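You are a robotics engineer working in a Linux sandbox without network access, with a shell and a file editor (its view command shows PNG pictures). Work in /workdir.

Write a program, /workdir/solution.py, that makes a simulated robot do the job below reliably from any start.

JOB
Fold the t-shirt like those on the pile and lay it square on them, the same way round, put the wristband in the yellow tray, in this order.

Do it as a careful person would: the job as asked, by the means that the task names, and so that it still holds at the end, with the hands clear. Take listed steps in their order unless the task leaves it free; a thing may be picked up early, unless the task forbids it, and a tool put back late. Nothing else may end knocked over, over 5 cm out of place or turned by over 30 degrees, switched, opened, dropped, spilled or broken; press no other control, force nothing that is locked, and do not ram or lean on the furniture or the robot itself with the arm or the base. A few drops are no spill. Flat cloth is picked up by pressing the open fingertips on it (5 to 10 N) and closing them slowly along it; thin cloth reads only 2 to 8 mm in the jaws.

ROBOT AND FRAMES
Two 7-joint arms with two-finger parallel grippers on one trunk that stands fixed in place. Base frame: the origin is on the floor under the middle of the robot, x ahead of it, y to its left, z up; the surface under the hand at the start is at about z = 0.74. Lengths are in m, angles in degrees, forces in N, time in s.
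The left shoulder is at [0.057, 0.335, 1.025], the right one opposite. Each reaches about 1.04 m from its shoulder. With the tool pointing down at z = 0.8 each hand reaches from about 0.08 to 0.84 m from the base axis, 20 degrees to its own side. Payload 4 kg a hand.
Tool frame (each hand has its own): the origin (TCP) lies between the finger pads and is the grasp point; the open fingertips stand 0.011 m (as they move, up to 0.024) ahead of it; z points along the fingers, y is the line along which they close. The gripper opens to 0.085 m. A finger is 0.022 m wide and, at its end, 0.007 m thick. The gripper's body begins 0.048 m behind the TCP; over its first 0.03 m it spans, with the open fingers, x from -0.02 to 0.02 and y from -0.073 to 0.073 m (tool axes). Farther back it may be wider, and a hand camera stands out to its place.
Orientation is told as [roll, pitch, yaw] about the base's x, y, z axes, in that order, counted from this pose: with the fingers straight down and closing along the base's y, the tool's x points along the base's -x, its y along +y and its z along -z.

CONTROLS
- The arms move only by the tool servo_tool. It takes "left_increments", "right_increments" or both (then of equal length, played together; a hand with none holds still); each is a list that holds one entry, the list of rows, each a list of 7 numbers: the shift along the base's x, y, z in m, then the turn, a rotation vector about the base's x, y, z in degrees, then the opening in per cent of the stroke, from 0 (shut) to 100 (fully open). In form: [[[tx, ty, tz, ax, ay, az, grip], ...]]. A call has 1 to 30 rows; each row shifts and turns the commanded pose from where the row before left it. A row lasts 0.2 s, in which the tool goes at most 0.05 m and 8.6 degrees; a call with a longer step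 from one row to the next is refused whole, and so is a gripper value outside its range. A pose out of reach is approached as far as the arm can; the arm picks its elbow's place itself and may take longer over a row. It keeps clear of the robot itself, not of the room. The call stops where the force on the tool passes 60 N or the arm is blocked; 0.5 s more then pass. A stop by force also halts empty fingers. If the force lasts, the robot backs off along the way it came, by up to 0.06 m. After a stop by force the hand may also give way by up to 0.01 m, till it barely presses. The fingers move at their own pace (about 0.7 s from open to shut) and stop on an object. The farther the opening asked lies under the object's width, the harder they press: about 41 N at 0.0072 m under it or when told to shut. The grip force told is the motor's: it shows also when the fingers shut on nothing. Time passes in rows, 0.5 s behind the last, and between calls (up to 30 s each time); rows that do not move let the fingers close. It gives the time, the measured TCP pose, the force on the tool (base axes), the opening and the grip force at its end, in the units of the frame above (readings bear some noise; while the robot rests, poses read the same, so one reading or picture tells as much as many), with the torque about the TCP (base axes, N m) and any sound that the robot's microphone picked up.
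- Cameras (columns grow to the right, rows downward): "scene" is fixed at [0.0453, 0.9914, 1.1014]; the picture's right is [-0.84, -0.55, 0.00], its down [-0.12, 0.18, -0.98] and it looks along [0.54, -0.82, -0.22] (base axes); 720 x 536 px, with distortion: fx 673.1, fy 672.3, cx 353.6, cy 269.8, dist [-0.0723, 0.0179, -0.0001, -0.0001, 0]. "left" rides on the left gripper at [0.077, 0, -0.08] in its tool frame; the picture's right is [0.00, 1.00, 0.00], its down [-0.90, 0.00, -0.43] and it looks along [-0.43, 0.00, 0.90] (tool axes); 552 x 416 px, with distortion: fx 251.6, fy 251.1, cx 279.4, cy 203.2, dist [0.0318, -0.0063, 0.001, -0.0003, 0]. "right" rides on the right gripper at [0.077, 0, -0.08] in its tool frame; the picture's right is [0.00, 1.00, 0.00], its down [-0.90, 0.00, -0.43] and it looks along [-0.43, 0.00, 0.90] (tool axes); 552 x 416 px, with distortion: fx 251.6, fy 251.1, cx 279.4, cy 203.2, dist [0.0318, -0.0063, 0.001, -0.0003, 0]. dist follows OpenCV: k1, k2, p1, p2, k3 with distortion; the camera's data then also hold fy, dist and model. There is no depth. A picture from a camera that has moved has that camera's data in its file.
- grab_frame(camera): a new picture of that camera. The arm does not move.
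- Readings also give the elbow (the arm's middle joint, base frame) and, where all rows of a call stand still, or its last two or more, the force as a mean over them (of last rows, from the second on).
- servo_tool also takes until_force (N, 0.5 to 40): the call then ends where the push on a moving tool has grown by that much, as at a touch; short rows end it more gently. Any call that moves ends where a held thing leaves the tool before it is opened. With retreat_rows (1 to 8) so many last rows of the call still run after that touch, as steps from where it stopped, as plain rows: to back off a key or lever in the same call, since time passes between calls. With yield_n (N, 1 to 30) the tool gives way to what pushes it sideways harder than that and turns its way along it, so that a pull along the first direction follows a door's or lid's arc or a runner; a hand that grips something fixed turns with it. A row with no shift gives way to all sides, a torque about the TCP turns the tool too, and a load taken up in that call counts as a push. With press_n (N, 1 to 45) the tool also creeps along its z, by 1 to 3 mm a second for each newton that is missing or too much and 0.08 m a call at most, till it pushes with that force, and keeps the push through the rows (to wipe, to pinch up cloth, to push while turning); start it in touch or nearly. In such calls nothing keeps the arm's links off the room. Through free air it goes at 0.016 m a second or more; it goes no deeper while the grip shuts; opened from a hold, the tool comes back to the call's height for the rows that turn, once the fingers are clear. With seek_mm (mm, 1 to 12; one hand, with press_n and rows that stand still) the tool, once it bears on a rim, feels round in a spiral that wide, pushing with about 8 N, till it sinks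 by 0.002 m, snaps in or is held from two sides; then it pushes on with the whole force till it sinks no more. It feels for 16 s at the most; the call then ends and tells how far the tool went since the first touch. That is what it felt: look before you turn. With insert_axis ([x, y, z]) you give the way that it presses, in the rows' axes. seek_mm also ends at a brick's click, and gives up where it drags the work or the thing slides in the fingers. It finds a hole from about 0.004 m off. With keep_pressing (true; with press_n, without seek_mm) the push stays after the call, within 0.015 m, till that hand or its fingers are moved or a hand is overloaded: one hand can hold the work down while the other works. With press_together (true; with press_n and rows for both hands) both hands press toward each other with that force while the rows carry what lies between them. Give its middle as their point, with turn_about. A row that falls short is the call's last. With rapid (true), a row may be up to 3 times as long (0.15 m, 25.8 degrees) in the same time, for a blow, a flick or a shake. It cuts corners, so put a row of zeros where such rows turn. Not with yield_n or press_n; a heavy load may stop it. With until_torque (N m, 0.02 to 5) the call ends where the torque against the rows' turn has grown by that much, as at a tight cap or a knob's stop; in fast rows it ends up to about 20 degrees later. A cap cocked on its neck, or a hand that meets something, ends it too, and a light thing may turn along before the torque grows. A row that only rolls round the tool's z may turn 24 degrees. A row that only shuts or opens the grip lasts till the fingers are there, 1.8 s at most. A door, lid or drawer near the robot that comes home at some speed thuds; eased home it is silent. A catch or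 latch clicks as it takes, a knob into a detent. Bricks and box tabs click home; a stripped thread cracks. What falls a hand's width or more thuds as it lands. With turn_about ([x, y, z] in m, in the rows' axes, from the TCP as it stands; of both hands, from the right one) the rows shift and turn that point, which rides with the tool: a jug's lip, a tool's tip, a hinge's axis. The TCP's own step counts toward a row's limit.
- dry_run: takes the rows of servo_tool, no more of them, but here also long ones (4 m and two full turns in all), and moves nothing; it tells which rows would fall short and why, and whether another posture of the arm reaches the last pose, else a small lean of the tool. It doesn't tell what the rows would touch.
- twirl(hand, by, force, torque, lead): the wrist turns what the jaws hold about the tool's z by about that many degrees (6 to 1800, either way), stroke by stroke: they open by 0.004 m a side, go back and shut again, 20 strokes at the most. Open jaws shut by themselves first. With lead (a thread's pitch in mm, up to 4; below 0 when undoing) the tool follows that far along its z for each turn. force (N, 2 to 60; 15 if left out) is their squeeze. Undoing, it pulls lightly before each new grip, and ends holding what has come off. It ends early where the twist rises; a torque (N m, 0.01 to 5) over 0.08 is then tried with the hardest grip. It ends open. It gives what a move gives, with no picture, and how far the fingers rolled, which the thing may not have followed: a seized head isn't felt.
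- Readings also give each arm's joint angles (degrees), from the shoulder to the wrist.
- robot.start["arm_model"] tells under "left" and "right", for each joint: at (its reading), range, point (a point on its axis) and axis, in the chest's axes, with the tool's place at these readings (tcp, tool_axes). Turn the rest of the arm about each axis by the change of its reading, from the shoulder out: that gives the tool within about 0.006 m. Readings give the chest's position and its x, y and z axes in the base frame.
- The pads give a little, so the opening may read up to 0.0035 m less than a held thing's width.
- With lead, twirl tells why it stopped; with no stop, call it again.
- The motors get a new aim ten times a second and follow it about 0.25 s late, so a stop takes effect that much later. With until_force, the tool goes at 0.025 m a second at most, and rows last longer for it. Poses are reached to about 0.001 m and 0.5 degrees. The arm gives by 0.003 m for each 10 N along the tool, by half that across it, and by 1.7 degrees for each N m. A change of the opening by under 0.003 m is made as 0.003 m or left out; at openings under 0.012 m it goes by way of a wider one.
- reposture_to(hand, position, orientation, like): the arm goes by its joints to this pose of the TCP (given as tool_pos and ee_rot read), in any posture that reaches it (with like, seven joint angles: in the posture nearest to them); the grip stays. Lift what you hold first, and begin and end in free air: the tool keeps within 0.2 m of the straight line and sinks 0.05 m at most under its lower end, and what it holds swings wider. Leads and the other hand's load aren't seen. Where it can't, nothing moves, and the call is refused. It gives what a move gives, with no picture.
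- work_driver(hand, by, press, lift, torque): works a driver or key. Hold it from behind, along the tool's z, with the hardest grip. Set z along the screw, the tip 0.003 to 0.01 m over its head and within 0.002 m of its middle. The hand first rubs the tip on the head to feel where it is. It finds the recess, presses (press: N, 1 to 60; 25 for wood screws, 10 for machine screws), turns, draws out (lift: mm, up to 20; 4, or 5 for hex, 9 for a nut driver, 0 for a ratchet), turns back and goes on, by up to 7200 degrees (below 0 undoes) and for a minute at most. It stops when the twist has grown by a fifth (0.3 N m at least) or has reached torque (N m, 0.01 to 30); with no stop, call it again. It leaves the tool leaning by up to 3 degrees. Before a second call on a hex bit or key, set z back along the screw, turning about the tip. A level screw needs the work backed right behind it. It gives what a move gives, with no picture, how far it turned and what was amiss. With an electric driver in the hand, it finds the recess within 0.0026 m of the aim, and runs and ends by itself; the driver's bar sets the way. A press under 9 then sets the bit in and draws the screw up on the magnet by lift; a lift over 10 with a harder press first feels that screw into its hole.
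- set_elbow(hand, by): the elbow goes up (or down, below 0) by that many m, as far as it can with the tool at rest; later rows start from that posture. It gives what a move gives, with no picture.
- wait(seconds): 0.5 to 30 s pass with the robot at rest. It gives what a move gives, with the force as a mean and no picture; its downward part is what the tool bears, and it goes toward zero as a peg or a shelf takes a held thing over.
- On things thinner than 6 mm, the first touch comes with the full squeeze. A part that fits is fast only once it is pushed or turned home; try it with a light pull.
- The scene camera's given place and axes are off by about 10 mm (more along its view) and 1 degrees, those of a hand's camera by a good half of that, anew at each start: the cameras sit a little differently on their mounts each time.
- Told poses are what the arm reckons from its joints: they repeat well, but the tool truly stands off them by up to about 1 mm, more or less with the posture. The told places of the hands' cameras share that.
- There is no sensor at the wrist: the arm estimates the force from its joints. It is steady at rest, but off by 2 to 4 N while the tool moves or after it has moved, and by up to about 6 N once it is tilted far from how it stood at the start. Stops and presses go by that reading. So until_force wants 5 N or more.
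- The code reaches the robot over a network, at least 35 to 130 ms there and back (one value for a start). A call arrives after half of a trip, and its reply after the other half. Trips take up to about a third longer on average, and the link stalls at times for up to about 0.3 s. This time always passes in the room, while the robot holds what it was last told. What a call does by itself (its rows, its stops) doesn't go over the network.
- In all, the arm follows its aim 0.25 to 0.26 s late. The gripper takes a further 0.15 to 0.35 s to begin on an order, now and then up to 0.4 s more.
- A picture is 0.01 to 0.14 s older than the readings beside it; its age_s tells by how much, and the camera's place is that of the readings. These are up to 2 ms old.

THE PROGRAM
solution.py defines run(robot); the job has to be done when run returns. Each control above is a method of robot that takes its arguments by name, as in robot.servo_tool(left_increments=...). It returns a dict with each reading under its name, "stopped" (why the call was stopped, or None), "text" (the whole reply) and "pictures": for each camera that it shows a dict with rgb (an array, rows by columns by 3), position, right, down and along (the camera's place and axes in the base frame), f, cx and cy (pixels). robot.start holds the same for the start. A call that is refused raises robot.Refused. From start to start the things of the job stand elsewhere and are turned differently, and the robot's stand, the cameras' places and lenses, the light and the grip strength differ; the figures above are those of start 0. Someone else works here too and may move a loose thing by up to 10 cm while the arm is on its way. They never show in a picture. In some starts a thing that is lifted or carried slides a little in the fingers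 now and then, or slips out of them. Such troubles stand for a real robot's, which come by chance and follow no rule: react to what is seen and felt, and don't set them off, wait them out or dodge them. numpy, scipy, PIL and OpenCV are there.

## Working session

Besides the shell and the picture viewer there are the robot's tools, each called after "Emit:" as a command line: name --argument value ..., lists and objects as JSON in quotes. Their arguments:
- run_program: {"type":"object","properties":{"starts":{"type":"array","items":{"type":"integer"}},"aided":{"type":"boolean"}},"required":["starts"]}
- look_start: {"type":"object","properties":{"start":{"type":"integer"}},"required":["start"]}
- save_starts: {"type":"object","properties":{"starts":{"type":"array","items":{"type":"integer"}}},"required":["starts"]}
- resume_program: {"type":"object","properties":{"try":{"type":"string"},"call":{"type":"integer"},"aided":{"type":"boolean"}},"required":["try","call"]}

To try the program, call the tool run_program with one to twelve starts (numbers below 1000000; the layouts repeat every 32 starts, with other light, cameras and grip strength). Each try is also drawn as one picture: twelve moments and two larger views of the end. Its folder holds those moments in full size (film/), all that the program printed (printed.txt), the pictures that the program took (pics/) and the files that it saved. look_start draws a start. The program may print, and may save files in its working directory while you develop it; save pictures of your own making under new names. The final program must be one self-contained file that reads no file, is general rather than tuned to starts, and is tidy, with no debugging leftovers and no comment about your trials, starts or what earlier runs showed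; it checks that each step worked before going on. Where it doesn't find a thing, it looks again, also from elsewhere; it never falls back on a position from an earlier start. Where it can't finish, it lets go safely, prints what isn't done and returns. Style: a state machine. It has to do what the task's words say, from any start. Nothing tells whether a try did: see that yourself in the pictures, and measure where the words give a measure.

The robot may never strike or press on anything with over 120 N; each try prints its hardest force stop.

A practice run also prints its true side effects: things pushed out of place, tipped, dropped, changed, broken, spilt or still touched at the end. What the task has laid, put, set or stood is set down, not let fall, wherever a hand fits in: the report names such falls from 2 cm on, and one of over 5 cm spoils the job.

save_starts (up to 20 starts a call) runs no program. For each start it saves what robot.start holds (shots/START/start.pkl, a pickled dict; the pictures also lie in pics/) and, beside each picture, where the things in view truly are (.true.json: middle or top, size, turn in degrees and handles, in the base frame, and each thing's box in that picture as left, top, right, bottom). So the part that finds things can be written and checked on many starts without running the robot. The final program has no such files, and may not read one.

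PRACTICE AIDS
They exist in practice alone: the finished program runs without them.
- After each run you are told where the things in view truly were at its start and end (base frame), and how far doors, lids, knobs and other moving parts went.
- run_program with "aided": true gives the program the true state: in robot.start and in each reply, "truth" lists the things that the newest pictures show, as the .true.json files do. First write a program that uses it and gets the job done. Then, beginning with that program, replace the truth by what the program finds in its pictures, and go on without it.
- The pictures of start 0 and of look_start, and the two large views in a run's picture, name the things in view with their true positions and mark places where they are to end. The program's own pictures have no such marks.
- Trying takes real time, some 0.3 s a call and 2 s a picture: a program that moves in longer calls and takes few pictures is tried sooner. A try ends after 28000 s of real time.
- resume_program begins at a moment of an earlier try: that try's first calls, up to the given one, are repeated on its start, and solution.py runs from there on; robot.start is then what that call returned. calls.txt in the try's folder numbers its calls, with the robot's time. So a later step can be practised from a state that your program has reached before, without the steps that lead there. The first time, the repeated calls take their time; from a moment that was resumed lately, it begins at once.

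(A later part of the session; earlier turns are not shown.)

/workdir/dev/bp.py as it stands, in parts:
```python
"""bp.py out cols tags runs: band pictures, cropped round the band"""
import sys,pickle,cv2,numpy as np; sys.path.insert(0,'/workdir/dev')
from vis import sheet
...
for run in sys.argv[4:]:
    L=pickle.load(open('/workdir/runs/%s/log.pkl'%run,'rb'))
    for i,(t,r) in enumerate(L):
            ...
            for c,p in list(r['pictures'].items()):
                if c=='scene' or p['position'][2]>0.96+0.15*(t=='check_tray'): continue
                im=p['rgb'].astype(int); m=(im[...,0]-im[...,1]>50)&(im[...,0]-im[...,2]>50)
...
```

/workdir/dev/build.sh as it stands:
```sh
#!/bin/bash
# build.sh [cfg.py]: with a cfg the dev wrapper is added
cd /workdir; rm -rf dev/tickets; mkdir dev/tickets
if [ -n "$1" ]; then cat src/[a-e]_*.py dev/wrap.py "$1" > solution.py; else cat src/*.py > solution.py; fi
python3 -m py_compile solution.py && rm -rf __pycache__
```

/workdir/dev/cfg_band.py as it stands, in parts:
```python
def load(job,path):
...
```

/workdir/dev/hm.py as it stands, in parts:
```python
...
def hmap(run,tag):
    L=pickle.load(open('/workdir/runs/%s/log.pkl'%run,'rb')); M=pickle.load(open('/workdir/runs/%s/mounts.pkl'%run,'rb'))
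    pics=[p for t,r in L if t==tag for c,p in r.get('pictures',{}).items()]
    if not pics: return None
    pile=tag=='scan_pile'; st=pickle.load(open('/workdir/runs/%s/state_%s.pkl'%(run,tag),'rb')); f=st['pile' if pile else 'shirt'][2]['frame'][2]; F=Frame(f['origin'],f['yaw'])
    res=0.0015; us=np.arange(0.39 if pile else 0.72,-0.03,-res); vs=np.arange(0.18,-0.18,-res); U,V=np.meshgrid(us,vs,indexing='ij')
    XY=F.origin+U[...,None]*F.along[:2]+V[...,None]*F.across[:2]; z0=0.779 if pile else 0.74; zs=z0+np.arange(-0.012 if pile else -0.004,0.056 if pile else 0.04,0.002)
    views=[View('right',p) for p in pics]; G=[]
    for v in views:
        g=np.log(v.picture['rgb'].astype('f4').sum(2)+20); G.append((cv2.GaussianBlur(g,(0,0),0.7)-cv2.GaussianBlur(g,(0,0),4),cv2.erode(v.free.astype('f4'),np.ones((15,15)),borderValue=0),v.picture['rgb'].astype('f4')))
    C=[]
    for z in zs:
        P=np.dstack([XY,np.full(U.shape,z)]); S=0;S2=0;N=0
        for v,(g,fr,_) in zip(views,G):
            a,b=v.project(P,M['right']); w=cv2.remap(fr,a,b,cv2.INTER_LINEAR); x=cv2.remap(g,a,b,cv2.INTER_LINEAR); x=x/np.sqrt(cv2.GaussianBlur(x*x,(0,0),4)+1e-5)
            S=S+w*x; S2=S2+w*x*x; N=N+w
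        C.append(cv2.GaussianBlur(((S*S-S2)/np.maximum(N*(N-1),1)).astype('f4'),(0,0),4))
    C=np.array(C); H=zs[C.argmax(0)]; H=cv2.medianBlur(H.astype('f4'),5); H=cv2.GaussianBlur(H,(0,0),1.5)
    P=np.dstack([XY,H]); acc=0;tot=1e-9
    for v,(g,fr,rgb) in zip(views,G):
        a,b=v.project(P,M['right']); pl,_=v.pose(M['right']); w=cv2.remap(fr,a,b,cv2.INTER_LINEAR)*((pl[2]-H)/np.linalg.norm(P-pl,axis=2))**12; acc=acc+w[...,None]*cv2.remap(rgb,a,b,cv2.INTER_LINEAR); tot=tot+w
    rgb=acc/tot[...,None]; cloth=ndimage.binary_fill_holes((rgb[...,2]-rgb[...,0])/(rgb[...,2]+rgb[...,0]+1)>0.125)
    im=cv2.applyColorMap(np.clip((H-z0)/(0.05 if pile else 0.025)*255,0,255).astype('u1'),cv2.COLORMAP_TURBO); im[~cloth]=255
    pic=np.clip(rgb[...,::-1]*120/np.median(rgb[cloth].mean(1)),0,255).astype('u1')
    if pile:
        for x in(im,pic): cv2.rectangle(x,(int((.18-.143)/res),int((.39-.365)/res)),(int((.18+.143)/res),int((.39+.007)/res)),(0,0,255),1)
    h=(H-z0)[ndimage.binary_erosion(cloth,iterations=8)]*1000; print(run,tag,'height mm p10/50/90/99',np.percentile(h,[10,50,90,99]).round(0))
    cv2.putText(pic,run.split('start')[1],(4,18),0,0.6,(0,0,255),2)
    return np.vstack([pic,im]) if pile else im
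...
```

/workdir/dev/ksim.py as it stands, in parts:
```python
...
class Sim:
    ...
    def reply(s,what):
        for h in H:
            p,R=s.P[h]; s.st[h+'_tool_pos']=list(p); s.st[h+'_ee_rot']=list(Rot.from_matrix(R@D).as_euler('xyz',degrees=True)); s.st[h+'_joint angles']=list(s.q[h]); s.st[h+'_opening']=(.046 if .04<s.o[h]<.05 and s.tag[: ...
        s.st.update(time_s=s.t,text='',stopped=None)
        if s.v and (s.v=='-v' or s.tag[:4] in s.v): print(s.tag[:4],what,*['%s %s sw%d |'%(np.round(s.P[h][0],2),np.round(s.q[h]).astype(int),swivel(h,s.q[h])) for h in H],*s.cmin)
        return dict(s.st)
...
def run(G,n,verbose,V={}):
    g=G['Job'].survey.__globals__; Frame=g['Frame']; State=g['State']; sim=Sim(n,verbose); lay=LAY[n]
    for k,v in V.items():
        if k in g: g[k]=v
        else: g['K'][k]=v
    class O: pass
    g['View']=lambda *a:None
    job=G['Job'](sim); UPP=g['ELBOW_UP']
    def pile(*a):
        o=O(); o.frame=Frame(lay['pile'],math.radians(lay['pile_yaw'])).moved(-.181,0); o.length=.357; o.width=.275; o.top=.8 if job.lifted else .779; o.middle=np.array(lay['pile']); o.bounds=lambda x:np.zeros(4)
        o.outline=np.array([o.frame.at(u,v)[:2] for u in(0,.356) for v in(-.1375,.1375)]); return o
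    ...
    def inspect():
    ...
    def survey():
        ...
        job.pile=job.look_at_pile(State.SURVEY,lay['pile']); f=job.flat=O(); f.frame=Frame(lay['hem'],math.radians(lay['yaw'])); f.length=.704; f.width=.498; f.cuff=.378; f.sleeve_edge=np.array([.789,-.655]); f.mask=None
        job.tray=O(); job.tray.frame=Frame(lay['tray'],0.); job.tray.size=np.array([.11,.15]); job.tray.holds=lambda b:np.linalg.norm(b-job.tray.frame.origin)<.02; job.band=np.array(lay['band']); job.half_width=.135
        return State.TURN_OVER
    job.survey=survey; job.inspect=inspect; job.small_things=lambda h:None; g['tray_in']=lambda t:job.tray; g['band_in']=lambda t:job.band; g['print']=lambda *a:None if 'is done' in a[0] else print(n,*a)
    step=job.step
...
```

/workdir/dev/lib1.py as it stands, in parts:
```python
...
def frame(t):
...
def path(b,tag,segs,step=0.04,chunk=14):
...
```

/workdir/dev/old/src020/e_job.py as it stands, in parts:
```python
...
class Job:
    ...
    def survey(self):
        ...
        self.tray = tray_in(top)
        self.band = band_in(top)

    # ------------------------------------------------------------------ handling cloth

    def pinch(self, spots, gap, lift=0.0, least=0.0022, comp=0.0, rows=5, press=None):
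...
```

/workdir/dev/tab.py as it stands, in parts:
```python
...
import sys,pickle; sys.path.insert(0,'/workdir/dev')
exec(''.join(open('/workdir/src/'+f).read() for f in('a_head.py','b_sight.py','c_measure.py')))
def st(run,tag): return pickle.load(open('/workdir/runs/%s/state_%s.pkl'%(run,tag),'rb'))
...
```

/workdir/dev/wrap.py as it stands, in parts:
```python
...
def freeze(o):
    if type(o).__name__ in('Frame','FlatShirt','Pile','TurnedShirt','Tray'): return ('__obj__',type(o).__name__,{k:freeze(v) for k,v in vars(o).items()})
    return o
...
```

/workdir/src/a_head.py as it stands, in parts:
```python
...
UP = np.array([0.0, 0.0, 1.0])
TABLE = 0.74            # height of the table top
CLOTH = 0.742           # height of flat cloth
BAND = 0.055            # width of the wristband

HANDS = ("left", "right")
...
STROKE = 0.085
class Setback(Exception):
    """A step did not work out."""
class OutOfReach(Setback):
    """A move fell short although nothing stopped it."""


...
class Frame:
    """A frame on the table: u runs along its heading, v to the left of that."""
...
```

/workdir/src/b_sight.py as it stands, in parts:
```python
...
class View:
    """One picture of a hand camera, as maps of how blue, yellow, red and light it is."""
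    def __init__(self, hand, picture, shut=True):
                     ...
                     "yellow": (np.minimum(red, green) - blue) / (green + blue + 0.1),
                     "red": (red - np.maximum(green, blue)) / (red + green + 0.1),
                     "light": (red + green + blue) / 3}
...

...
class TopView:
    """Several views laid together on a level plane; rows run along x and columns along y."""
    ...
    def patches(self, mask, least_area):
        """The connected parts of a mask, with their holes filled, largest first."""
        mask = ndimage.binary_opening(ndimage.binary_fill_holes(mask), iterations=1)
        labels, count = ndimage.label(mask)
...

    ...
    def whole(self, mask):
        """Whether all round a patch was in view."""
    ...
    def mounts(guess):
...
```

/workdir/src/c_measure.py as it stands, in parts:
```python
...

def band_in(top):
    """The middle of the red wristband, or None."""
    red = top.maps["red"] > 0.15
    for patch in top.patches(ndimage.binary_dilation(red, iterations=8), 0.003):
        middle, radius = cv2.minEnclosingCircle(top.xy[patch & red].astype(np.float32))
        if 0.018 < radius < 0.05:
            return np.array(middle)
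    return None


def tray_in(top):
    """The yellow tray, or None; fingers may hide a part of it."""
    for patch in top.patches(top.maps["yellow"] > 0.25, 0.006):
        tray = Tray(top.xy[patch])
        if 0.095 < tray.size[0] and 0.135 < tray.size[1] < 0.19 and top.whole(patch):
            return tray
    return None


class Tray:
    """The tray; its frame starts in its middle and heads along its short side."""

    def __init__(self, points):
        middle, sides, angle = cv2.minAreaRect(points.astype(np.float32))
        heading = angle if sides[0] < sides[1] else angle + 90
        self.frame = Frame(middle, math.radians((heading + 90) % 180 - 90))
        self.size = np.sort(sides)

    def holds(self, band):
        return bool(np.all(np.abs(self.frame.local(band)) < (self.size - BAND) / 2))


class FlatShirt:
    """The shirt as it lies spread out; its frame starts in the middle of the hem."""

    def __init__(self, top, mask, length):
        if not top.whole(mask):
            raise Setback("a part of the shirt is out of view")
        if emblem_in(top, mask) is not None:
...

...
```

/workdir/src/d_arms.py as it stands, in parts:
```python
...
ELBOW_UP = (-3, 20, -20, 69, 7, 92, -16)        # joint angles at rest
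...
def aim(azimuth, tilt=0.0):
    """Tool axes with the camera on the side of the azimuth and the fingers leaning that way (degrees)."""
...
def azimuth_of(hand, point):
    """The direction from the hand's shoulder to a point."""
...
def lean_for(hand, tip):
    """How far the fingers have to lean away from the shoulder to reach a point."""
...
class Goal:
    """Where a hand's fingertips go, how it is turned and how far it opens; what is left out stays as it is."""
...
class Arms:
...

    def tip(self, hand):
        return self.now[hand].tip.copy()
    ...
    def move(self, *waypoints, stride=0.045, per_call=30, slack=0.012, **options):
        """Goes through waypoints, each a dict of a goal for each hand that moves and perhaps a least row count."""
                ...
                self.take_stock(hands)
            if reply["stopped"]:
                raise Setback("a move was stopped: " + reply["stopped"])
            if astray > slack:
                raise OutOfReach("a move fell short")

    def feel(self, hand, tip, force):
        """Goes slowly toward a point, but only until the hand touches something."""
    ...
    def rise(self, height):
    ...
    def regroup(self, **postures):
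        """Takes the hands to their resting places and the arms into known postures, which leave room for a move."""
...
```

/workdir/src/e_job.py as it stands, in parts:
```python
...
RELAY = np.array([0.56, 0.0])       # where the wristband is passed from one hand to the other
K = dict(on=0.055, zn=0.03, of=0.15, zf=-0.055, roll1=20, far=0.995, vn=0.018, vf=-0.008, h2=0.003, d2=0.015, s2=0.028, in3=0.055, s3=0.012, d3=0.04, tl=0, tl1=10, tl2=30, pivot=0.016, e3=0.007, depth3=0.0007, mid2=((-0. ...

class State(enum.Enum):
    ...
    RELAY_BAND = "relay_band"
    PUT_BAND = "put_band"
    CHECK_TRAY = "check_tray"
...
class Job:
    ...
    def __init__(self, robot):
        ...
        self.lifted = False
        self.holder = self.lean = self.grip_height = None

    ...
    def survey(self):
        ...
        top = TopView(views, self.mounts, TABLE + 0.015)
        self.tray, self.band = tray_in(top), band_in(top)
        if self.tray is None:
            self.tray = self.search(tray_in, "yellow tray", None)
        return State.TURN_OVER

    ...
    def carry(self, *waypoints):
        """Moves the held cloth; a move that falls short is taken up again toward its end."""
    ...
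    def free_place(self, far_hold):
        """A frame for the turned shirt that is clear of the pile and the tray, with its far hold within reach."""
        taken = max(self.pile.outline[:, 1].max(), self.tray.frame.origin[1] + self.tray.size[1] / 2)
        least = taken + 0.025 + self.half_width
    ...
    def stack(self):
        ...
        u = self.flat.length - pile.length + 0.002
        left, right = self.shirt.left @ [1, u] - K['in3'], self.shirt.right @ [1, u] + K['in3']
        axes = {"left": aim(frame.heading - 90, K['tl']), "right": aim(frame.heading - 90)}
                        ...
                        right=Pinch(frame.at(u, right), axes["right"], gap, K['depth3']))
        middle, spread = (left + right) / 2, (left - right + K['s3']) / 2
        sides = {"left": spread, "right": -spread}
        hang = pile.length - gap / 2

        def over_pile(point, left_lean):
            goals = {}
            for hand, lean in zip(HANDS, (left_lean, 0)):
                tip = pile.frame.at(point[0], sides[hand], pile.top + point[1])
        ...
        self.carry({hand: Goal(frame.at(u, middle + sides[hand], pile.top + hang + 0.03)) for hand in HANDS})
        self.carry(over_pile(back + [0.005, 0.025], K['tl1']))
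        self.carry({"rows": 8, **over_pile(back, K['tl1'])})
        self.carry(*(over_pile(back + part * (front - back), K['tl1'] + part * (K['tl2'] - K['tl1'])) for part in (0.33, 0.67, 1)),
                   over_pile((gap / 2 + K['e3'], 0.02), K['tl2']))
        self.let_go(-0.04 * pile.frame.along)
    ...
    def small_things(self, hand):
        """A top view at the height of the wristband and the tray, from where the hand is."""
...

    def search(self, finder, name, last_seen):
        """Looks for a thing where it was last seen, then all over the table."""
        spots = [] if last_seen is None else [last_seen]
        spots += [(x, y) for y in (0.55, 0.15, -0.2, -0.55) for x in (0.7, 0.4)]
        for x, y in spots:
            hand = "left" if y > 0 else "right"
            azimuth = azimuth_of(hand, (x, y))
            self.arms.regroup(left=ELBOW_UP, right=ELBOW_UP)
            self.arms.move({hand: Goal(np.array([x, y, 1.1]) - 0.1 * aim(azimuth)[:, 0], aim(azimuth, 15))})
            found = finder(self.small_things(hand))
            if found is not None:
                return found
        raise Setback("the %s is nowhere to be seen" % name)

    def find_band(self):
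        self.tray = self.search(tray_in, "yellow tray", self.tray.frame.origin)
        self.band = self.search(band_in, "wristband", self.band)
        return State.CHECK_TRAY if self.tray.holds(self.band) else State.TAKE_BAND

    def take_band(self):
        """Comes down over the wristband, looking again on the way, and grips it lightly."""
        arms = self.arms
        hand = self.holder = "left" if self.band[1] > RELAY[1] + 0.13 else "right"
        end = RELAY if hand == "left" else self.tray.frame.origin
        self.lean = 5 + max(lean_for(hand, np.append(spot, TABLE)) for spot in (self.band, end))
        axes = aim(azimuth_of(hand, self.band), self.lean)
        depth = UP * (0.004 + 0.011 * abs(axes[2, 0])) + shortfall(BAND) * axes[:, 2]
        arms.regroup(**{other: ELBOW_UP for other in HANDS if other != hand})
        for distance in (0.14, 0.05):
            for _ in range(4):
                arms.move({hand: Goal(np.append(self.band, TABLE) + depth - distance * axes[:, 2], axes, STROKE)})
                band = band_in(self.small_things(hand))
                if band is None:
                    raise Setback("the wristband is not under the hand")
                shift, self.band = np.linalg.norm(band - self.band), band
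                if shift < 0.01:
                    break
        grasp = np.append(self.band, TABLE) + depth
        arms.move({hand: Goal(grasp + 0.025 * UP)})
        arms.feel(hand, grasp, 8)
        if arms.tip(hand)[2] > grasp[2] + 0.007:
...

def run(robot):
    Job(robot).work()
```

```bash
cd /workdir; cat > dev/traydbg.py <<'EOF'
import sys,pickle,glob; sys.path.insert(0,'/workdir/dev')
exec(''.join(open('/workdir/src/'+f).read() for f in('a_head.py','b_sight.py','c_measure.py')))
for run in sorted(glob.glob('/workdir/runs/%s*'%sys.argv[1])):
    L=pickle.load(open(run+'/log.pkl','rb')); M=pickle.load(open(run+'/mounts.pkl','rb')); o={}
    for i,(t,r) in enumerate(L):
        o.update({h:r[h+'_opening'] for h in HANDS if h+'_opening' in r})
        if t in('put_band','check_tray') and len(r.get('pictures',{}))==1:
            (c,p),=r['pictures'].items(); v=View(c,p,o[c]<.01); top=TopView([v],M,TABLE+.012)
            P=top.patches(top.maps['yellow']>.25,.002); b=band_in(top)
            print(run[-3:],i,t,[(Tray(top.xy[m]).frame.origin.round(3),Tray(top.xy[m]).size.round(3),top.whole(m),round(m.sum()*4e-6,4)) for m in P],'band',None if b is None else b.round(3))
EOF
python3 dev/traydbg.py 021 | sed 's/array//g; s/np.//g'
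```

```text
384 178 put_band [(([ 0.692, -0.439]), ([0.116, 0.118]), True_, float64(0.0053))] band [ 0.673 -0.464]
384 180 put_band [(([ 0.693, -0.46 ]), ([0.114, 0.156]), True_, float64(0.0114)), (([ 0.658, -0.464]), ([0.044, 0.056]), True_, float64(0.0022))] band None
384 184 check_tray [(([ 0.697, -0.46 ]), ([0.11 , 0.152]), True_, float64(0.0171))] band [ 0.703 -0.461]
386 139 put_band [(([ 0.64 , -0.504]), ([0.112, 0.164]), True_, float64(0.0096))] band [ 0.622 -0.504]
386 143 check_tray [(([ 0.646, -0.506]), ([0.112, 0.152]), True_, float64(0.0174))] band [ 0.651 -0.507]
387 138 put_band [(([ 0.741, -0.463]), ([0.118, 0.162]), True_, float64(0.0117))] band [ 0.722 -0.464]
387 142 check_tray [(([ 0.746, -0.462]), ([0.112, 0.152]), True_, float64(0.0174))] band None
387 153 check_tray [(([ 0.746, -0.462]), ([0.112, 0.152]), True_, float64(0.0174))] band [ 0.75  -0.461]
388 138 put_band [(([ 0.691, -0.36 ]), ([0.118, 0.16 ]), True_, float64(0.0114))] band [ 0.666 -0.36 ]
388 142 check_tray [(([ 0.696, -0.36 ]), ([0.112, 0.152]), True_, float64(0.0174))] band [ 0.697 -0.362]
396 166 put_band [(([ 0.683, -0.306]), ([0.126, 0.176]), True_, float64(0.0114)), (([ 0.686, -0.304]), ([0.052, 0.056]), True_, float64(0.0024))] band None
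396 168 put_band [(([ 0.683, -0.306]), ([0.13 , 0.176]), True_, float64(0.014)), (([ 0.672, -0.3  ]), ([0.052, 0.056]), True_, float64(0.0024))] band [ 0.664 -0.3  ]
396 172 check_tray [(([ 0.694, -0.308]), ([0.116, 0.156]), True_, float64(0.0182))] band [ 0.696 -0.304]
397 161 put_band [(([ 0.736, -0.458]), ([0.12, 0.16]), True_, float64(0.0118))] band [ 0.719 -0.457]
397 165 check_tray [(([ 0.744, -0.458]), ([0.112, 0.152]), True_, float64(0.0172))] band [ 0.749 -0.457]
401 138 put_band [(([ 0.693, -0.387]), ([0.114, 0.114]), True_, float64(0.0069))] band [ 0.667 -0.412]
401 140 put_band [(([ 0.694, -0.41 ]), ([0.112, 0.156]), True_, float64(0.0121)), (([ 0.654, -0.41 ]), ([0.036, 0.068]), True_, float64(0.0021))] band None
401 144 check_tray [(([ 0.697, -0.41 ]), ([0.11 , 0.152]), True_, float64(0.017))] band [ 0.698 -0.411]
405 141 put_band [(([ 0.695, -0.507]), ([0.114, 0.162]), True_, float64(0.0109)), (([ 0.681, -0.506]), ([0.048, 0.05 ]), True_, float64(0.002))] band [ 0.676 -0.505]
405 145 check_tray [(([ 0.698, -0.508]), ([0.112, 0.152]), True_, float64(0.0174))] band [ 0.705 -0.508]
409 188 put_band [(([ 0.637, -0.31 ]), ([0.122, 0.164]), True_, float64(0.0113))] band None
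409 192 check_tray [(([ 0.646, -0.31 ]), ([0.112, 0.152]), True_, float64(0.0174))] band [ 0.667 -0.324]
413 158 put_band [(([ 0.694, -0.358]), ([0.108, 0.164]), True_, float64(0.009)), (([ 0.679, -0.359]), ([0.046, 0.054]), True_, float64(0.0021))] band [ 0.671 -0.358]
413 162 check_tray [(([ 0.696, -0.359]), ([0.112, 0.154]), True_, float64(0.0174))] band [ 0.699 -0.36 ]
414 143 put_band [(([ 0.723, -0.514]), ([0.046, 0.092]), True_, float64(0.0026)), (([ 0.694, -0.441]), ([0.03 , 0.104]), True_, float64(0.0024))] band [ 0.67  -0.505]
414 145 put_band [(([ 0.689, -0.506]), ([0.114, 0.156]), True_, float64(0.0107)), (([ 0.655, -0.502]), ([0.046, 0.064]), True_, float64(0.0027))] band None
414 149 check_tray [(([ 0.696, -0.507]), ([0.112, 0.15 ]), True_, float64(0.017))] band [ 0.699 -0.507]
```

```bash
cd /workdir && cat > dev/maps.py <<'EOF'
import sys,pickle,glob; sys.path.insert(0,'/workdir/dev')
exec(''.join(open('/workdir/src/'+f).read() for f in('a_head.py','b_sight.py','c_measure.py')))
rows=[]
for a in sys.argv[2:]:
    run,i=a.split('#'); L=pickle.load(open('/workdir/runs/%s/log.pkl'%run,'rb')); (c,p),=L[int(i)][1]['pictures'].items(); v=View(c,p,False)
    ims=[p['rgb'][...,::-1]]+[cv2.applyColorMap(np.clip((v.maps[k]+.1)/.7*255,0,255).astype('u1'),cv2.COLORMAP_TURBO) for k in('yellow','red')]
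    rows.append(cv2.resize(np.hstack(ims),None,fx=.6,fy=.6,interpolation=cv2.INTER_AREA))
cv2.imwrite(sys.argv[1],np.vstack(rows))
EOF
python3 dev/maps.py view/b.png 021_start387#142 021_start414#143 021_start384#178 021_start401#138
```

```text
(no output)
```

View /workdir/view/b.png

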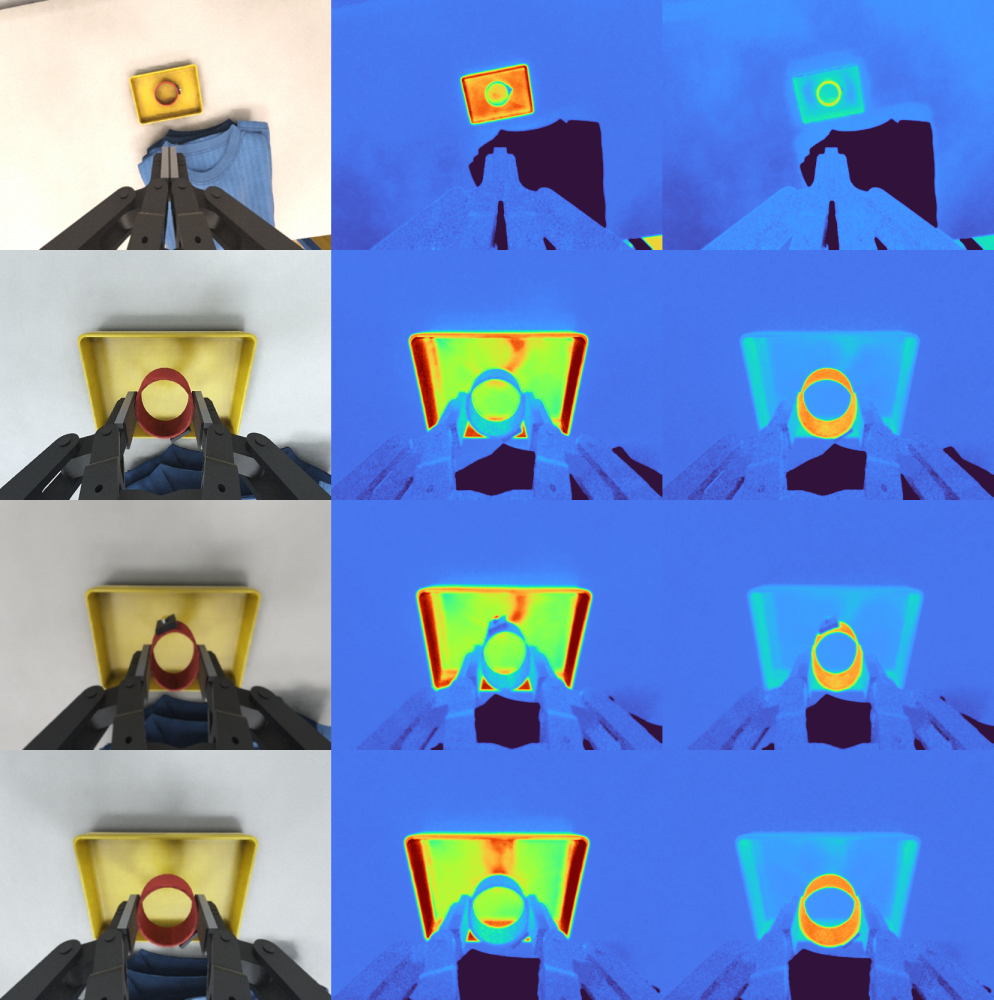

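```bash
cd /workdir && for r in runs/017_*; do echo $r $(head -1 $r/trace.txt); done; python3 - <<'EOF'
import pickle,numpy as np,math
LAY=pickle.load(open('/workdir/dev/layouts.pkl','rb'))
o=[]
for n in range(32):
    l=LAY[n]; y=math.radians(l['pile_yaw']); a=np.array([math.cos(y),math.sin(y)]); c=np.array([-a[1],a[0]])
    p=np.array(l['pile'])+(.392-.181)*a+.082*c
    o.append((round(float(np.linalg.norm(np.append(p,1.125)-[.057,.335,1.025])),3),n,np.round(l['pile'],2).tolist()))
print(sorted(o)[::-1])
EOF
```

```text
runs/017_start0 {} None
runs/017_start12 {'d3': 0.04, 'spin3l': 0, 'roll3r': 0, 'push': 0.04, 'tl1': 10, 'tl2': 30, 'roll1': 0} None
runs/017_start13 {'d3': 0.05} None
runs/017_start30 {'d3': 0.04, 'h2': -0.025, 'd2': 0.03, 'in3': 0.065, 's3': 0.018} None
runs/017_start4 {'d3': 0.05, 'roll3r': 55, 'spin3l': 45, 'z3': 0.022, 's3': 0.018} None
runs/017_start8 {'d3': 0.04, 'h2': 0.005, 'in3': 0.045, 'w': 0.285} None
[(1.029, 6, [0.48, -0.57]), (1.014, 30, [0.42, -0.58]), (1.007, 21, [0.42, -0.57]), (0.996, 3, [0.48, -0.52]), (0.98, 2, [0.38, -0.57]), (0.965, 0, [0.43, -0.52]), (0.963, 13, [0.48, -0.48]), (0.938, 14, [0.38, -0.52]), (0.937, 31, [0.48, -0.45]), (0.936, 28, [0.38, -0.52]), (0.936, 23, [0.38, -0.52]), (0.936, 7, [0.38, -0.52]), (0.936, 5, [0.38, -0.52]), (0.936, 1, [0.38, -0.52]), (0.928, 24, [0.43, -0.48]), (0.926, 22, [0.43, -0.47]), (0.923, 16, [0.38, -0.5]), (0.913, 26, [0.42, -0.45]), (0.903, 17, [0.42, -0.44]), (0.896, 19, [0.38, -0.47]), (0.896, 18, [0.38, -0.47]), (0.894, 8, [0.37, -0.47]), (0.89, 29, [0.42, -0.42]), (0.888, 15, [0.43, -0.42]), (0.888, 11, [0.43, -0.42]), (0.879, 27, [0.37, -0.45]), (0.879, 20, [0.37, -0.45]), (0.874, 4, [0.43, -0.41]), (0.858, 10, [0.38, -0.42]), (0.851, 9, [0.43, -0.37]), (0.835, 12, [0.43, -0.34]),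 (0.818, 25, [0.38, -0.37])]
```

```bash
cd /workdir && cp -r src dev/old/src021 && python3 - <<'EOF'
import re
def sub(path,a,b):
    s=open(path).read(); assert s.count(a)==1,(path,a,s.count(a)); open(path,'w').write(s.replace(a,b))
sub('src/b_sight.py','''"red": (red - np.maximum(green, blue)) / (red + green + 0.1),''','''"red": (red - np.maximum(green, blue) - np.maximum(green - blue, 0) / 2) / (red + green + 0.1),''')
s=open('src/c_measure.py').read()
a=s.index('def band_in'); b=s.index('class FlatShirt')
s=s[:a]+'''def band_in(top):
    """The red wristband, or None."""
    red = top.maps["red"] > 0.11
    for patch in top.patches(ndimage.binary_dilation(red, iterations=8), 0.003):
        band = Footprint(top.xy[patch & red])
        if 0.036 < band.size[1] < 0.1:
            return band
    return None


def tray_in(top, in_part=False):
    """The yellow tray, or None."""
    for patch in top.patches(top.maps["yellow"] > 0.15, 0.004):
        tray = Footprint(top.xy[patch])
        if tray.size[1] < 0.2 and (in_part or (tray.size > [0.095, 0.135]).all() and top.whole(patch)):
            return tray
    return None


class Footprint:
    """The least rectangle round a thing; its frame starts in the middle and heads along the short side."""

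    def __init__(self, points):
        middle, sides, angle = cv2.minAreaRect(points.astype(np.float32))
        heading = angle if sides[0] < sides[1] else angle + 90
        self.frame = Frame(middle, math.radians((heading + 90) % 180 - 90))
        self.middle = self.frame.origin
        self.size = np.sort(sides)

    def nearest_side(self, point):
        """How far inside the nearest side a point lies, and the way out across that side."""
        local = self.frame.local(point)
        inside = self.size / 2 - np.abs(local)
        side = inside.argmin()
        return inside[side], math.copysign(1, local[side]) * (self.frame.along, self.frame.across)[side]


'''+s[b:]
open('src/c_measure.py','w').write(s)
sub('src/a_head.py','BAND = 0.055            # width of the wristband\n','BAND = 0.026            # radius of the wristband\nRIM = 0.024             # height of the tray\n')

s=open('src/e_job.py').read()
a=s.index('    def search(self'); b=s.index('def run(robot)')
s=s[:a]+'''    def search(self, finder, name, last_seen):
        """Looks for a thing where it was last seen, then all over the table."""
        spots = [] if last_seen is None else [last_seen]
        spots += [(x, y) for y in (0.55, 0.15, -0.2, -0.55) for x in (0.7, 0.4)]
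        for x, y in spots:
            hand = "left" if y > 0 else "right"
            azimuth = azimuth_of(hand, (x, y))
            self.arms.regroup(left=ELBOW_UP, right=ELBOW_UP)
            self.arms.move({hand: Goal(np.array([x, y, 1.05]) - 0.1 * aim(azimuth)[:, 0], aim(azimuth, 15))})
            found = finder(self.small_things(hand))
            if found is not None:
                return found
        raise Setback("the %s is nowhere to be seen" % name)

    def in_tray(self, band):
        return self.tray.nearest_side(band)[0] > BAND - 0.003

    def find_band(self):
        self.tray = self.search(tray_in, "yellow tray", self.tray.middle)
        self.band = self.search(band_in, "wristband", self.band).middle
        return State.CHECK_TRAY if self.in_tray(self.band) else State.TAKE_BAND

    def hover_over_band(self, hand, axes, distance):
        """Holds the open fingers over the wristband, and follows it if it is no longer where it was."""
        for _ in range(4):
            self.arms.move({hand: Goal(np.append(self.band, TABLE) - distance * axes[:, 2], axes, STROKE)})
            band = band_in(self.small_things(hand))
            if band is None:
                break
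            shift, self.band = np.linalg.norm(band.middle - self.band), band.middle
            if shift < 0.01:
                return band
        raise Setback("the wristband is not under the hand")

    def take_band(self):
        """Takes the wristband by its wall, one finger inside it; if it leans on the tray, by its raised side."""
        arms = self.arms
        hand = self.holder = "left" if self.band[1] > RELAY[1] + 0.13 else "right"
        end = RELAY if hand == "left" else self.tray.middle
        self.lean = 5 + max(lean_for(hand, np.append(spot, TABLE)) for spot in (self.band, end))
        axes = aim(azimuth_of(hand, self.band), self.lean)
        arms.regroup(**{other: ELBOW_UP for other in HANDS if other != hand})
        for distance in (0.15, 0.08):
            band = self.hover_over_band(hand, axes, distance)
        inside, outward = self.tray.nearest_side(self.band)
        height = 0.004 + 0.011 * abs(axes[2, 0])
        toward = axes[:, 1] * (-1) ** self.setbacks[State.TAKE_BAND]
        if abs(inside) < BAND - 0.003:
            height, toward = RIM + 0.003, math.copysign(1, inside) * outward
            axes = aim(math.degrees(math.atan2(toward[1], toward[0])) % 180 - 90)
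        elif band.size[0] < 0.75 * band.size[1]:
            self.topple(hand, band, axes)
            return State.FIND_BAND
        self.offset = np.array([0, math.copysign(BAND, toward @ axes[:, 1]), 0])
        wall = np.append(self.band, TABLE + height) + axes @ self.offset
        arms.move({hand: Goal(wall + 0.06 * UP, axes, 0.038)}, {"rows": 2, hand: Goal(wall + 0.025 * UP)})
        arms.feel(hand, wall, 8)
        if arms.tip(hand)[2] > wall[2] + 0.007:
            raise Setback("a finger has landed on something")
        arms.move({"rows": 4, hand: Goal(opening=0.0)}, {"rows": 2, hand: Goal()})
        self.grip_height = min(arms.tip(hand)[2] - TABLE, 0.012)
        self.carry_band(np.append(self.band, TABLE + height + 0.01), azimuth=math.degrees(math.atan2(*axes[1::-1, 0])))
        return State.RELAY_BAND if hand == "left" else State.PUT_BAND

    def topple(self, hand, band, axes):
        """Lays the wristband flat again when it stands on its edge."""
        way = band.frame.along * math.copysign(1, band.frame.local(RELAY)[0])
        top = np.append(band.middle, TABLE + 1.6 * BAND)
        self.arms.move({hand: Goal(top - 0.04 * way + 0.05 * UP, axes, 0.0)}, {"rows": 3, hand: Goal(top - 0.04 * way)})
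        self.arms.feel(hand, top + 0.02 * way, 8)

    def carry_band(self, *bottoms, azimuth=None):
        """Takes the middle of the held wristband's underside through these points."""
        arms, hand = self.arms, self.holder
        for bottom in bottoms:
            axes = aim(azimuth_of(hand, bottom) if azimuth is None else azimuth, self.lean)
            try:
                arms.move({hand: Goal(bottom + axes @ self.offset + self.grip_height * UP, axes)}, stride=0.03)
            finally:
                self.band = (arms.tip(hand) - arms.axes(hand) @ self.offset)[:2]
            if not arms.holds(hand):
                raise Setback("the wristband is not in the fingers")

    def set_band_down(self, floor):
        arms, hand = self.arms, self.holder
        arms.feel(hand, np.append(arms.tip(hand)[:2], floor + self.grip_height - 0.0015), 6)
        arms.move({"rows": 3, hand: Goal(opening=0.03)}, {"rows": 2, hand: Goal()},
                  {hand: Goal(arms.tip(hand) + 0.14 * UP)})

    def relay_band(self):
        """Sets the wristband down where the right hand, which reaches the tray, can take it."""
        self.carry_band(np.append(RELAY, TABLE + 0.015))
        self.set_band_down(TABLE)
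        return State.TAKE_BAND

    def put_band(self):
        """Carries the wristband low past the pile, makes sure of the tray under it and sets it down there."""
        over = TABLE + RIM + 0.012
        ways = [self.band]
        clear = max(self.tray.middle[1] + 0.15, self.pile.outline[:, 1].max() + 0.08)
        if self.band[1] > clear:
            ways.append((self.tray.middle[0], clear))
        self.carry_band(*(np.append(way, over) for way in ways))
        middle = self.tray.middle
        for _ in range(5):
            self.carry_band(np.append(middle, over), azimuth=np.clip(self.tray.frame.heading, -40, 40))
            tray = tray_in(self.small_things(self.holder), in_part=True)
            if tray is None:
                break
            shift, middle = np.linalg.norm(tray.middle - middle), tray.middle
            if shift < 0.015:
                self.tray = tray
                self.set_band_down(TABLE + 0.004)
                return State.CHECK_TRAY
        raise Setback("the tray is not under the hand")

    def check_tray(self):
        self.arms.rise(0.88)
        azimuth = azimuth_of("right", self.tray.middle)
        lookout = np.append(self.tray.middle, 0.94) - 0.05 * aim(azimuth)[:, 0]
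        self.arms.move({"right": Goal(lookout, aim(azimuth, 15), 0.0)})
        top = self.small_things("right")
        self.tray, band = tray_in(top) or self.tray, band_in(top)
        if tray_in(top) is None or band is None or not self.in_tray(band.middle):
            raise Setback("the wristband does not show in the tray")
        del self.undone["wristband"]
        return State.DONE


'''+s[b:]
open('src/e_job.py','w').write(s)
P='src/e_job.py'
sub(P,'''        self.tray, self.band = tray_in(top), band_in(top)
        if self.tray is None:
            self.tray = self.search(tray_in, "yellow tray", None)
''','''        band = band_in(top)
        self.band = band and band.middle
        self.tray = tray_in(top) or self.search(tray_in, "yellow tray", None)
''')
sub(P,'self.holder = self.lean = self.grip_height = None','self.holder = self.lean = self.offset = self.grip_height = None')
sub(P,'self.tray.frame.origin[1] + self.tray.size[1] / 2','self.tray.middle[1] + self.tray.size[1] / 2')
sub(P,"of=0.15, zf=-0.055","of=0.155, zf=-0.052")
sub(P,"on=0.055","on=0.047")
sub(P,"in3=0.055,","inl=0.055, inr=0.055, tr1=0, tr2=0,")
sub(P,"self.shirt.left @ [1, u] - K['in3'], self.shirt.right @ [1, u] + K['in3']","self.shirt.left @ [1, u] - K['inl'], self.shirt.right @ [1, u] + K['inr']")
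sub(P,'''        middle, spread = (left + right) / 2, (left - right + K['s3']) / 2
        sides = {"left": spread, "right": -spread}
''','''        middle = (left + K['inl'] + right - K['inr']) / 2
        sides = {"left": left - middle + K['s3'] / 2, "right": right - middle - K['s3'] / 2}
''')
sub(P,'''        def over_pile(point, left_lean):
            goals = {}
            for hand, lean in zip(HANDS, (left_lean, 0)):''','''        def over_pile(point, part):
            goals = {}
            for hand, lean in zip(HANDS, (K['tl1'] + part * (K['tl2'] - K['tl1']), K['tr1'] + part * (K['tr2'] - K['tr1']))):''')
sub(P,'''        self.carry(over_pile(back + [0.005, 0.025], K['tl1']))
        self.carry({"rows": 8, **over_pile(back, K['tl1'])})
        self.carry(*(over_pile(back + part * (front - back), K['tl1'] + part * (K['tl2'] - K['tl1'])) for part in (0.33, 0.67, 1)),
                   over_pile((gap / 2 + K['e3'], 0.02), K['tl2']))''','''        self.carry(over_pile(back + [0.005, 0.025], 0))
        self.carry({"rows": 8, **over_pile(back, 0)})
        self.carry(*(over_pile(back + part * (front - back), part) for part in (0.33, 0.67, 1)),
                   over_pile((gap / 2 + K['e3'], 0.02), 1))''')
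sub('src/d_arms.py','''            if reply["stopped"]:
                raise Setback("a move was stopped: " + reply["stopped"])
            if astray > slack:
                raise OutOfReach("a move fell short")
''','''            if reply["stopped"]:
                lagging = "blocked" in reply["stopped"] and max(self.load(hand) for hand in hands) < 12
                raise (OutOfReach if lagging else Setback)("a move was stopped: " + reply["stopped"])
            if astray > slack:
                raise OutOfReach("a move fell short")
''')
sub('src/d_arms.py','''    def tip(self, hand):''','''    def load(self, hand):
        return np.linalg.norm(self.reading[hand + "_force"])

    def tip(self, hand):''')
sub('src/a_head.py','"""A move fell short although nothing stopped it."""','"""A move fell short although nothing was in its way."""')
sub('dev/wrap.py',"'Tray'):","'Footprint'):")
s=open('dev/ksim.py').read()
s=s.replace("job.tray.holds=lambda b:np.linalg.norm(b-job.tray.frame.origin)<.02;","job.tray.middle=job.tray.frame.origin; job.tray.nearest_side=lambda p:g['Footprint'].nearest_side(job.tray,p);")
s=s.replace("g['tray_in']=lambda t:job.tray; g['band_in']=lambda t:job.band;","g['tray_in']=lambda t,**k:job.tray; g['band_in']=lambda t:type('B',(),dict(middle=job.band,size=[.055,.055]));")
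s=s.replace("(.046 if .04<s.o[h]<.05 and s.tag[:4]=='band' else max(s.o[h],0.007*(s.tag[:4] in('turn','tuck','stac'))))","max(s.o[h],0.007*(s.tag[:4] in('turn','tuck','stac') or s.tag=='band' and s.P[h][0][2]<.83))")
open('dev/ksim.py','w').write(s)
EOF
cat > dev/cfg.py <<'EOF'
SCANS=('scan_pile',)
def D(inl,inr,tl,tl1,tl2,tr): return dict(inl=inl,inr=inr,tl=tl,tl1=tl1,tl2=tl2,tr1=tr,tr2=tr)
VS={422:dict(d3=.015),454:dict(d3=.025,inl=.042),486:dict(d3=.005),
 433:D(.075,.075,20,30,45,0),445:D(.075,.075,20,30,45,-20),441:D(.055,.09,20,55,60,0),465:D(.09,.055,20,20,30,-20),477:D(.055,.055,0,35,45,-20),
 473:D(.07,.07,20,20,30,0),420:D(.08,.08,25,45,50,-15),452:D(.055,.055,0,45,45,-35),428:D(.07,.07,15,40,45,-20)}
def VARIANT(n): return VS[n]
EOF
dev/build.sh dev/cfg.py && cat > dev/kv.py <<'EOF'
"""ksim over the variants of the cfg"""
import sys,runpy; sys.path.insert(0,'/workdir/dev'); import ksim
for n in runpy.run_path('/workdir/solution.py')['VS']:
    G=runpy.run_path('/workdir/solution.py'); sim=ksim.run(G,n%32,None,G['VS'][n])
    print(n,'L%d'%(n%32),' | '.join('%s %.2f %s-%s lim %d%s j6 %d%s'%(t[:4],S['clear'][0],S['clear'][1][0],S['clear'][2][0],*S['lim'],S['j6'],' ERR %.3f'%S['err'] if S['err']>.002 else '') for t,S in sim.stats.items() if t in('stack','band')))
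EOF
python3 dev/kv.py
cat > dev/traydbg.py <<'EOF'
import sys,pickle,glob,json; sys.path.insert(0,'/workdir/dev')
exec(''.join(open('/workdir/src/'+f).read() for f in('a_head.py','b_sight.py','c_measure.py')))
f=lambda o:'-' if o is None else '%.3f %.3f (%.0f %.0f)'%(*o.middle,*o.size*1000)
for run in sorted(glob.glob('/workdir/runs/%s*'%sys.argv[1])):
    L=pickle.load(open(run+'/log.pkl','rb')); M=pickle.load(open(run+'/mounts.pkl','rb')); o={}; out=[]
    sv=[View(c,p) for t,r in L if t=='survey' for c,p in r.get('pictures',{}).items()][:6]; top=TopView(sv,M,TABLE+.015); out.append('S T %s B %s'%(f(tray_in(top)),f(band_in(top))))
    for i,(t,r) in enumerate(L):
        o.update({h:r[h+'_opening'] for h in HANDS if h+'_opening' in r})
        if t in('put_band','check_tray','take_band') and len(r.get('pictures',{}))==1:
            (c,p),=r['pictures'].items(); top=TopView([View(c,p,o[c]<.01)],M,TABLE+.012); b=band_in(top)
            out.append('t%s'%('-' if b is None else '%.2f'%(b.size[0]/b.size[1])) if t[0]=='t' else 'P '+f(tray_in(top,True)) if t[0]=='p' else 'C T %s B %s'%(f(tray_in(top)),f(b)))
    print(run[-3:],' '.join(out))
EOF
python3 dev/traydbg.py 021
```

```text
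422 L6 stac 0.01 c-w lim 5r6 j6 12 | band 0.15 f-w lim 20r6 j6 44
454 L6 stac 0.02 c-w lim 5r6 j6 15 | band 0.15 f-w lim 20r6 j6 44
486 L6 stac 0.01 c-w lim 5r6 j6 15 | band 0.15 f-w lim 20r6 j6 44
433 L17 stac 0.01 c-w lim 7r6 j6 -6 | band 0.15 f-w lim 22r6 j6 41
445 L29 stac 0.01 c-w lim 5r6 j6 -8 | band 0.15 f-w lim 22r6 j6 37
441 L25 stac 0.01 c-w lim 7r4 j6 -48 | band 0.16 w-w lim 21r6 j6 40
465 L17 stac 0.01 c-w lim 6r6 j6 27 | band 0.15 f-w lim 22r6 j6 42
477 L29 stac 0.01 c-w lim 5l6 j6 -10 | band 0.15 f-w lim 22r6 j6 37
473 L25 stac 0.02 c-w lim 7r4 j6 11 | band 0.16 w-w lim 21r6 j6 40
420 L4 stac 0.01 c-w lim 5r6 j6 -19 | band 0.15 w-w lim 22r6 j6 26
452 L4 stac 0.01 c-w lim 5r6 j6 -12 | band 0.15 w-w lim 22r6 j6 26
428 L12 stac 0.01 c-w lim 4r6 j6 -17 | band 0.15 f-w lim 23r6 j6 36
384 S T 0.697 -0.459 (114 154) B 0.668 0.463 (56 58) t0.97 t0.93 t0.96 t1.00 t0.96 t0.95 t1.00 t0.99 P 0.692 -0.461 (120 162) P 0.693 -0.459 (118 158) C T 0.697 -0.459 (114 154) B 0.703 -0.462 (54 55)
386 S T 0.648 -0.511 (116 154) B 0.465 0.433 (54 58) t0.98 t0.93 t1.00 t1.00 P 0.640 -0.505 (116 166) C T 0.645 -0.506 (114 156) B 0.651 -0.506 (52 58)
387 S T 0.745 -0.460 (118 156) B 0.626 0.594 (57 57) t0.99 t1.00 t1.00 t0.93 P 0.741 -0.463 (122 162) C T 0.746 -0.462 (116 156) B 0.750 -0.461 (55 57) C T 0.745 -0.462 (114 156) B 0.750 -0.462 (54 55)
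388 S T 0.696 -0.359 (116 154) B 0.469 0.571 (53 55) t0.93 t0.95 t1.00 t0.97 P 0.691 -0.359 (118 162) C T 0.695 -0.360 (114 156) B 0.696 -0.362 (54 55)
390 S T 0.747 -0.512 (118 156) B 0.683 0.444 (55 58)
396 S T 0.694 -0.312 (116 156) B 0.613 0.712 (55 61) t0.96 t1.00 t0.98 t0.96 t0.96 t1.00 t1.00 t0.97 P 0.682 -0.306 (128 176) P 0.682 -0.306 (132 176) C T 0.694 -0.308 (116 160) B 0.695 -0.304 (56 56)
397 S T 0.745 -0.459 (118 154) B 0.660 0.442 (56 56) t1.00 t0.95 t1.00 t0.97 t0.93 t0.93 P 0.737 -0.458 (122 166) C T 0.743 -0.458 (114 156) B 0.749 -0.459 (54 54)
401 S T 0.697 -0.409 (114 154) B 0.687 0.599 (58 58) t0.97 t0.97 t0.96 t0.91 P 0.694 -0.409 (116 164) P 0.693 -0.409 (114 158) C T 0.697 -0.409 (114 154) B 0.698 -0.410 (52 56)
405 S T 0.698 -0.512 (116 156) B 0.619 0.416 (56 58) t0.93 t0.90 t1.00 t1.00 P 0.694 -0.508 (116 164) C T 0.698 -0.509 (116 154) B 0.706 -0.508 (52 56)
409 S T 0.645 -0.311 (114 154) B 0.712 0.607 (57 58) t0.96 t0.97 t0.48 t0.53 t0.59 t0.56 t0.78 t0.60 t0.77 P 0.637 -0.309 (126 166) C T 0.645 -0.310 (114 156) B 0.666 -0.324 (23 59)
413 S T 0.697 -0.360 (114 156) B 0.627 0.682 (56 58) t0.96 t0.97 t0.98 t0.97 t1.00 t1.00 P 0.692 -0.359 (112 166) C T 0.695 -0.360 (114 156) B 0.700 -0.360 (55 57)
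414 S T 0.697 -0.509 (114 154) B 0.626 0.410 (55 57) t0.96 t0.90 t0.90 t0.97 t0.95 t0.95 P 0.690 -0.506 (116 164) P 0.690 -0.507 (116 158) C T 0.695 -0.507 (114 154) B 0.699 -0.505 (54 54)
```

```bash
cd /workdir && sed -i 's/band.size\[0\] < 0.75 \* band.size\[1\]/band.size[0] < 0.84 * band.size[1]/' src/e_job.py && sed -i 's/if tray.size\[1\] < 0.2 and/if tray.size[1] < 0.21 and/' src/c_measure.py && dev/build.sh dev/cfg.py
```

```text
(no output)
```

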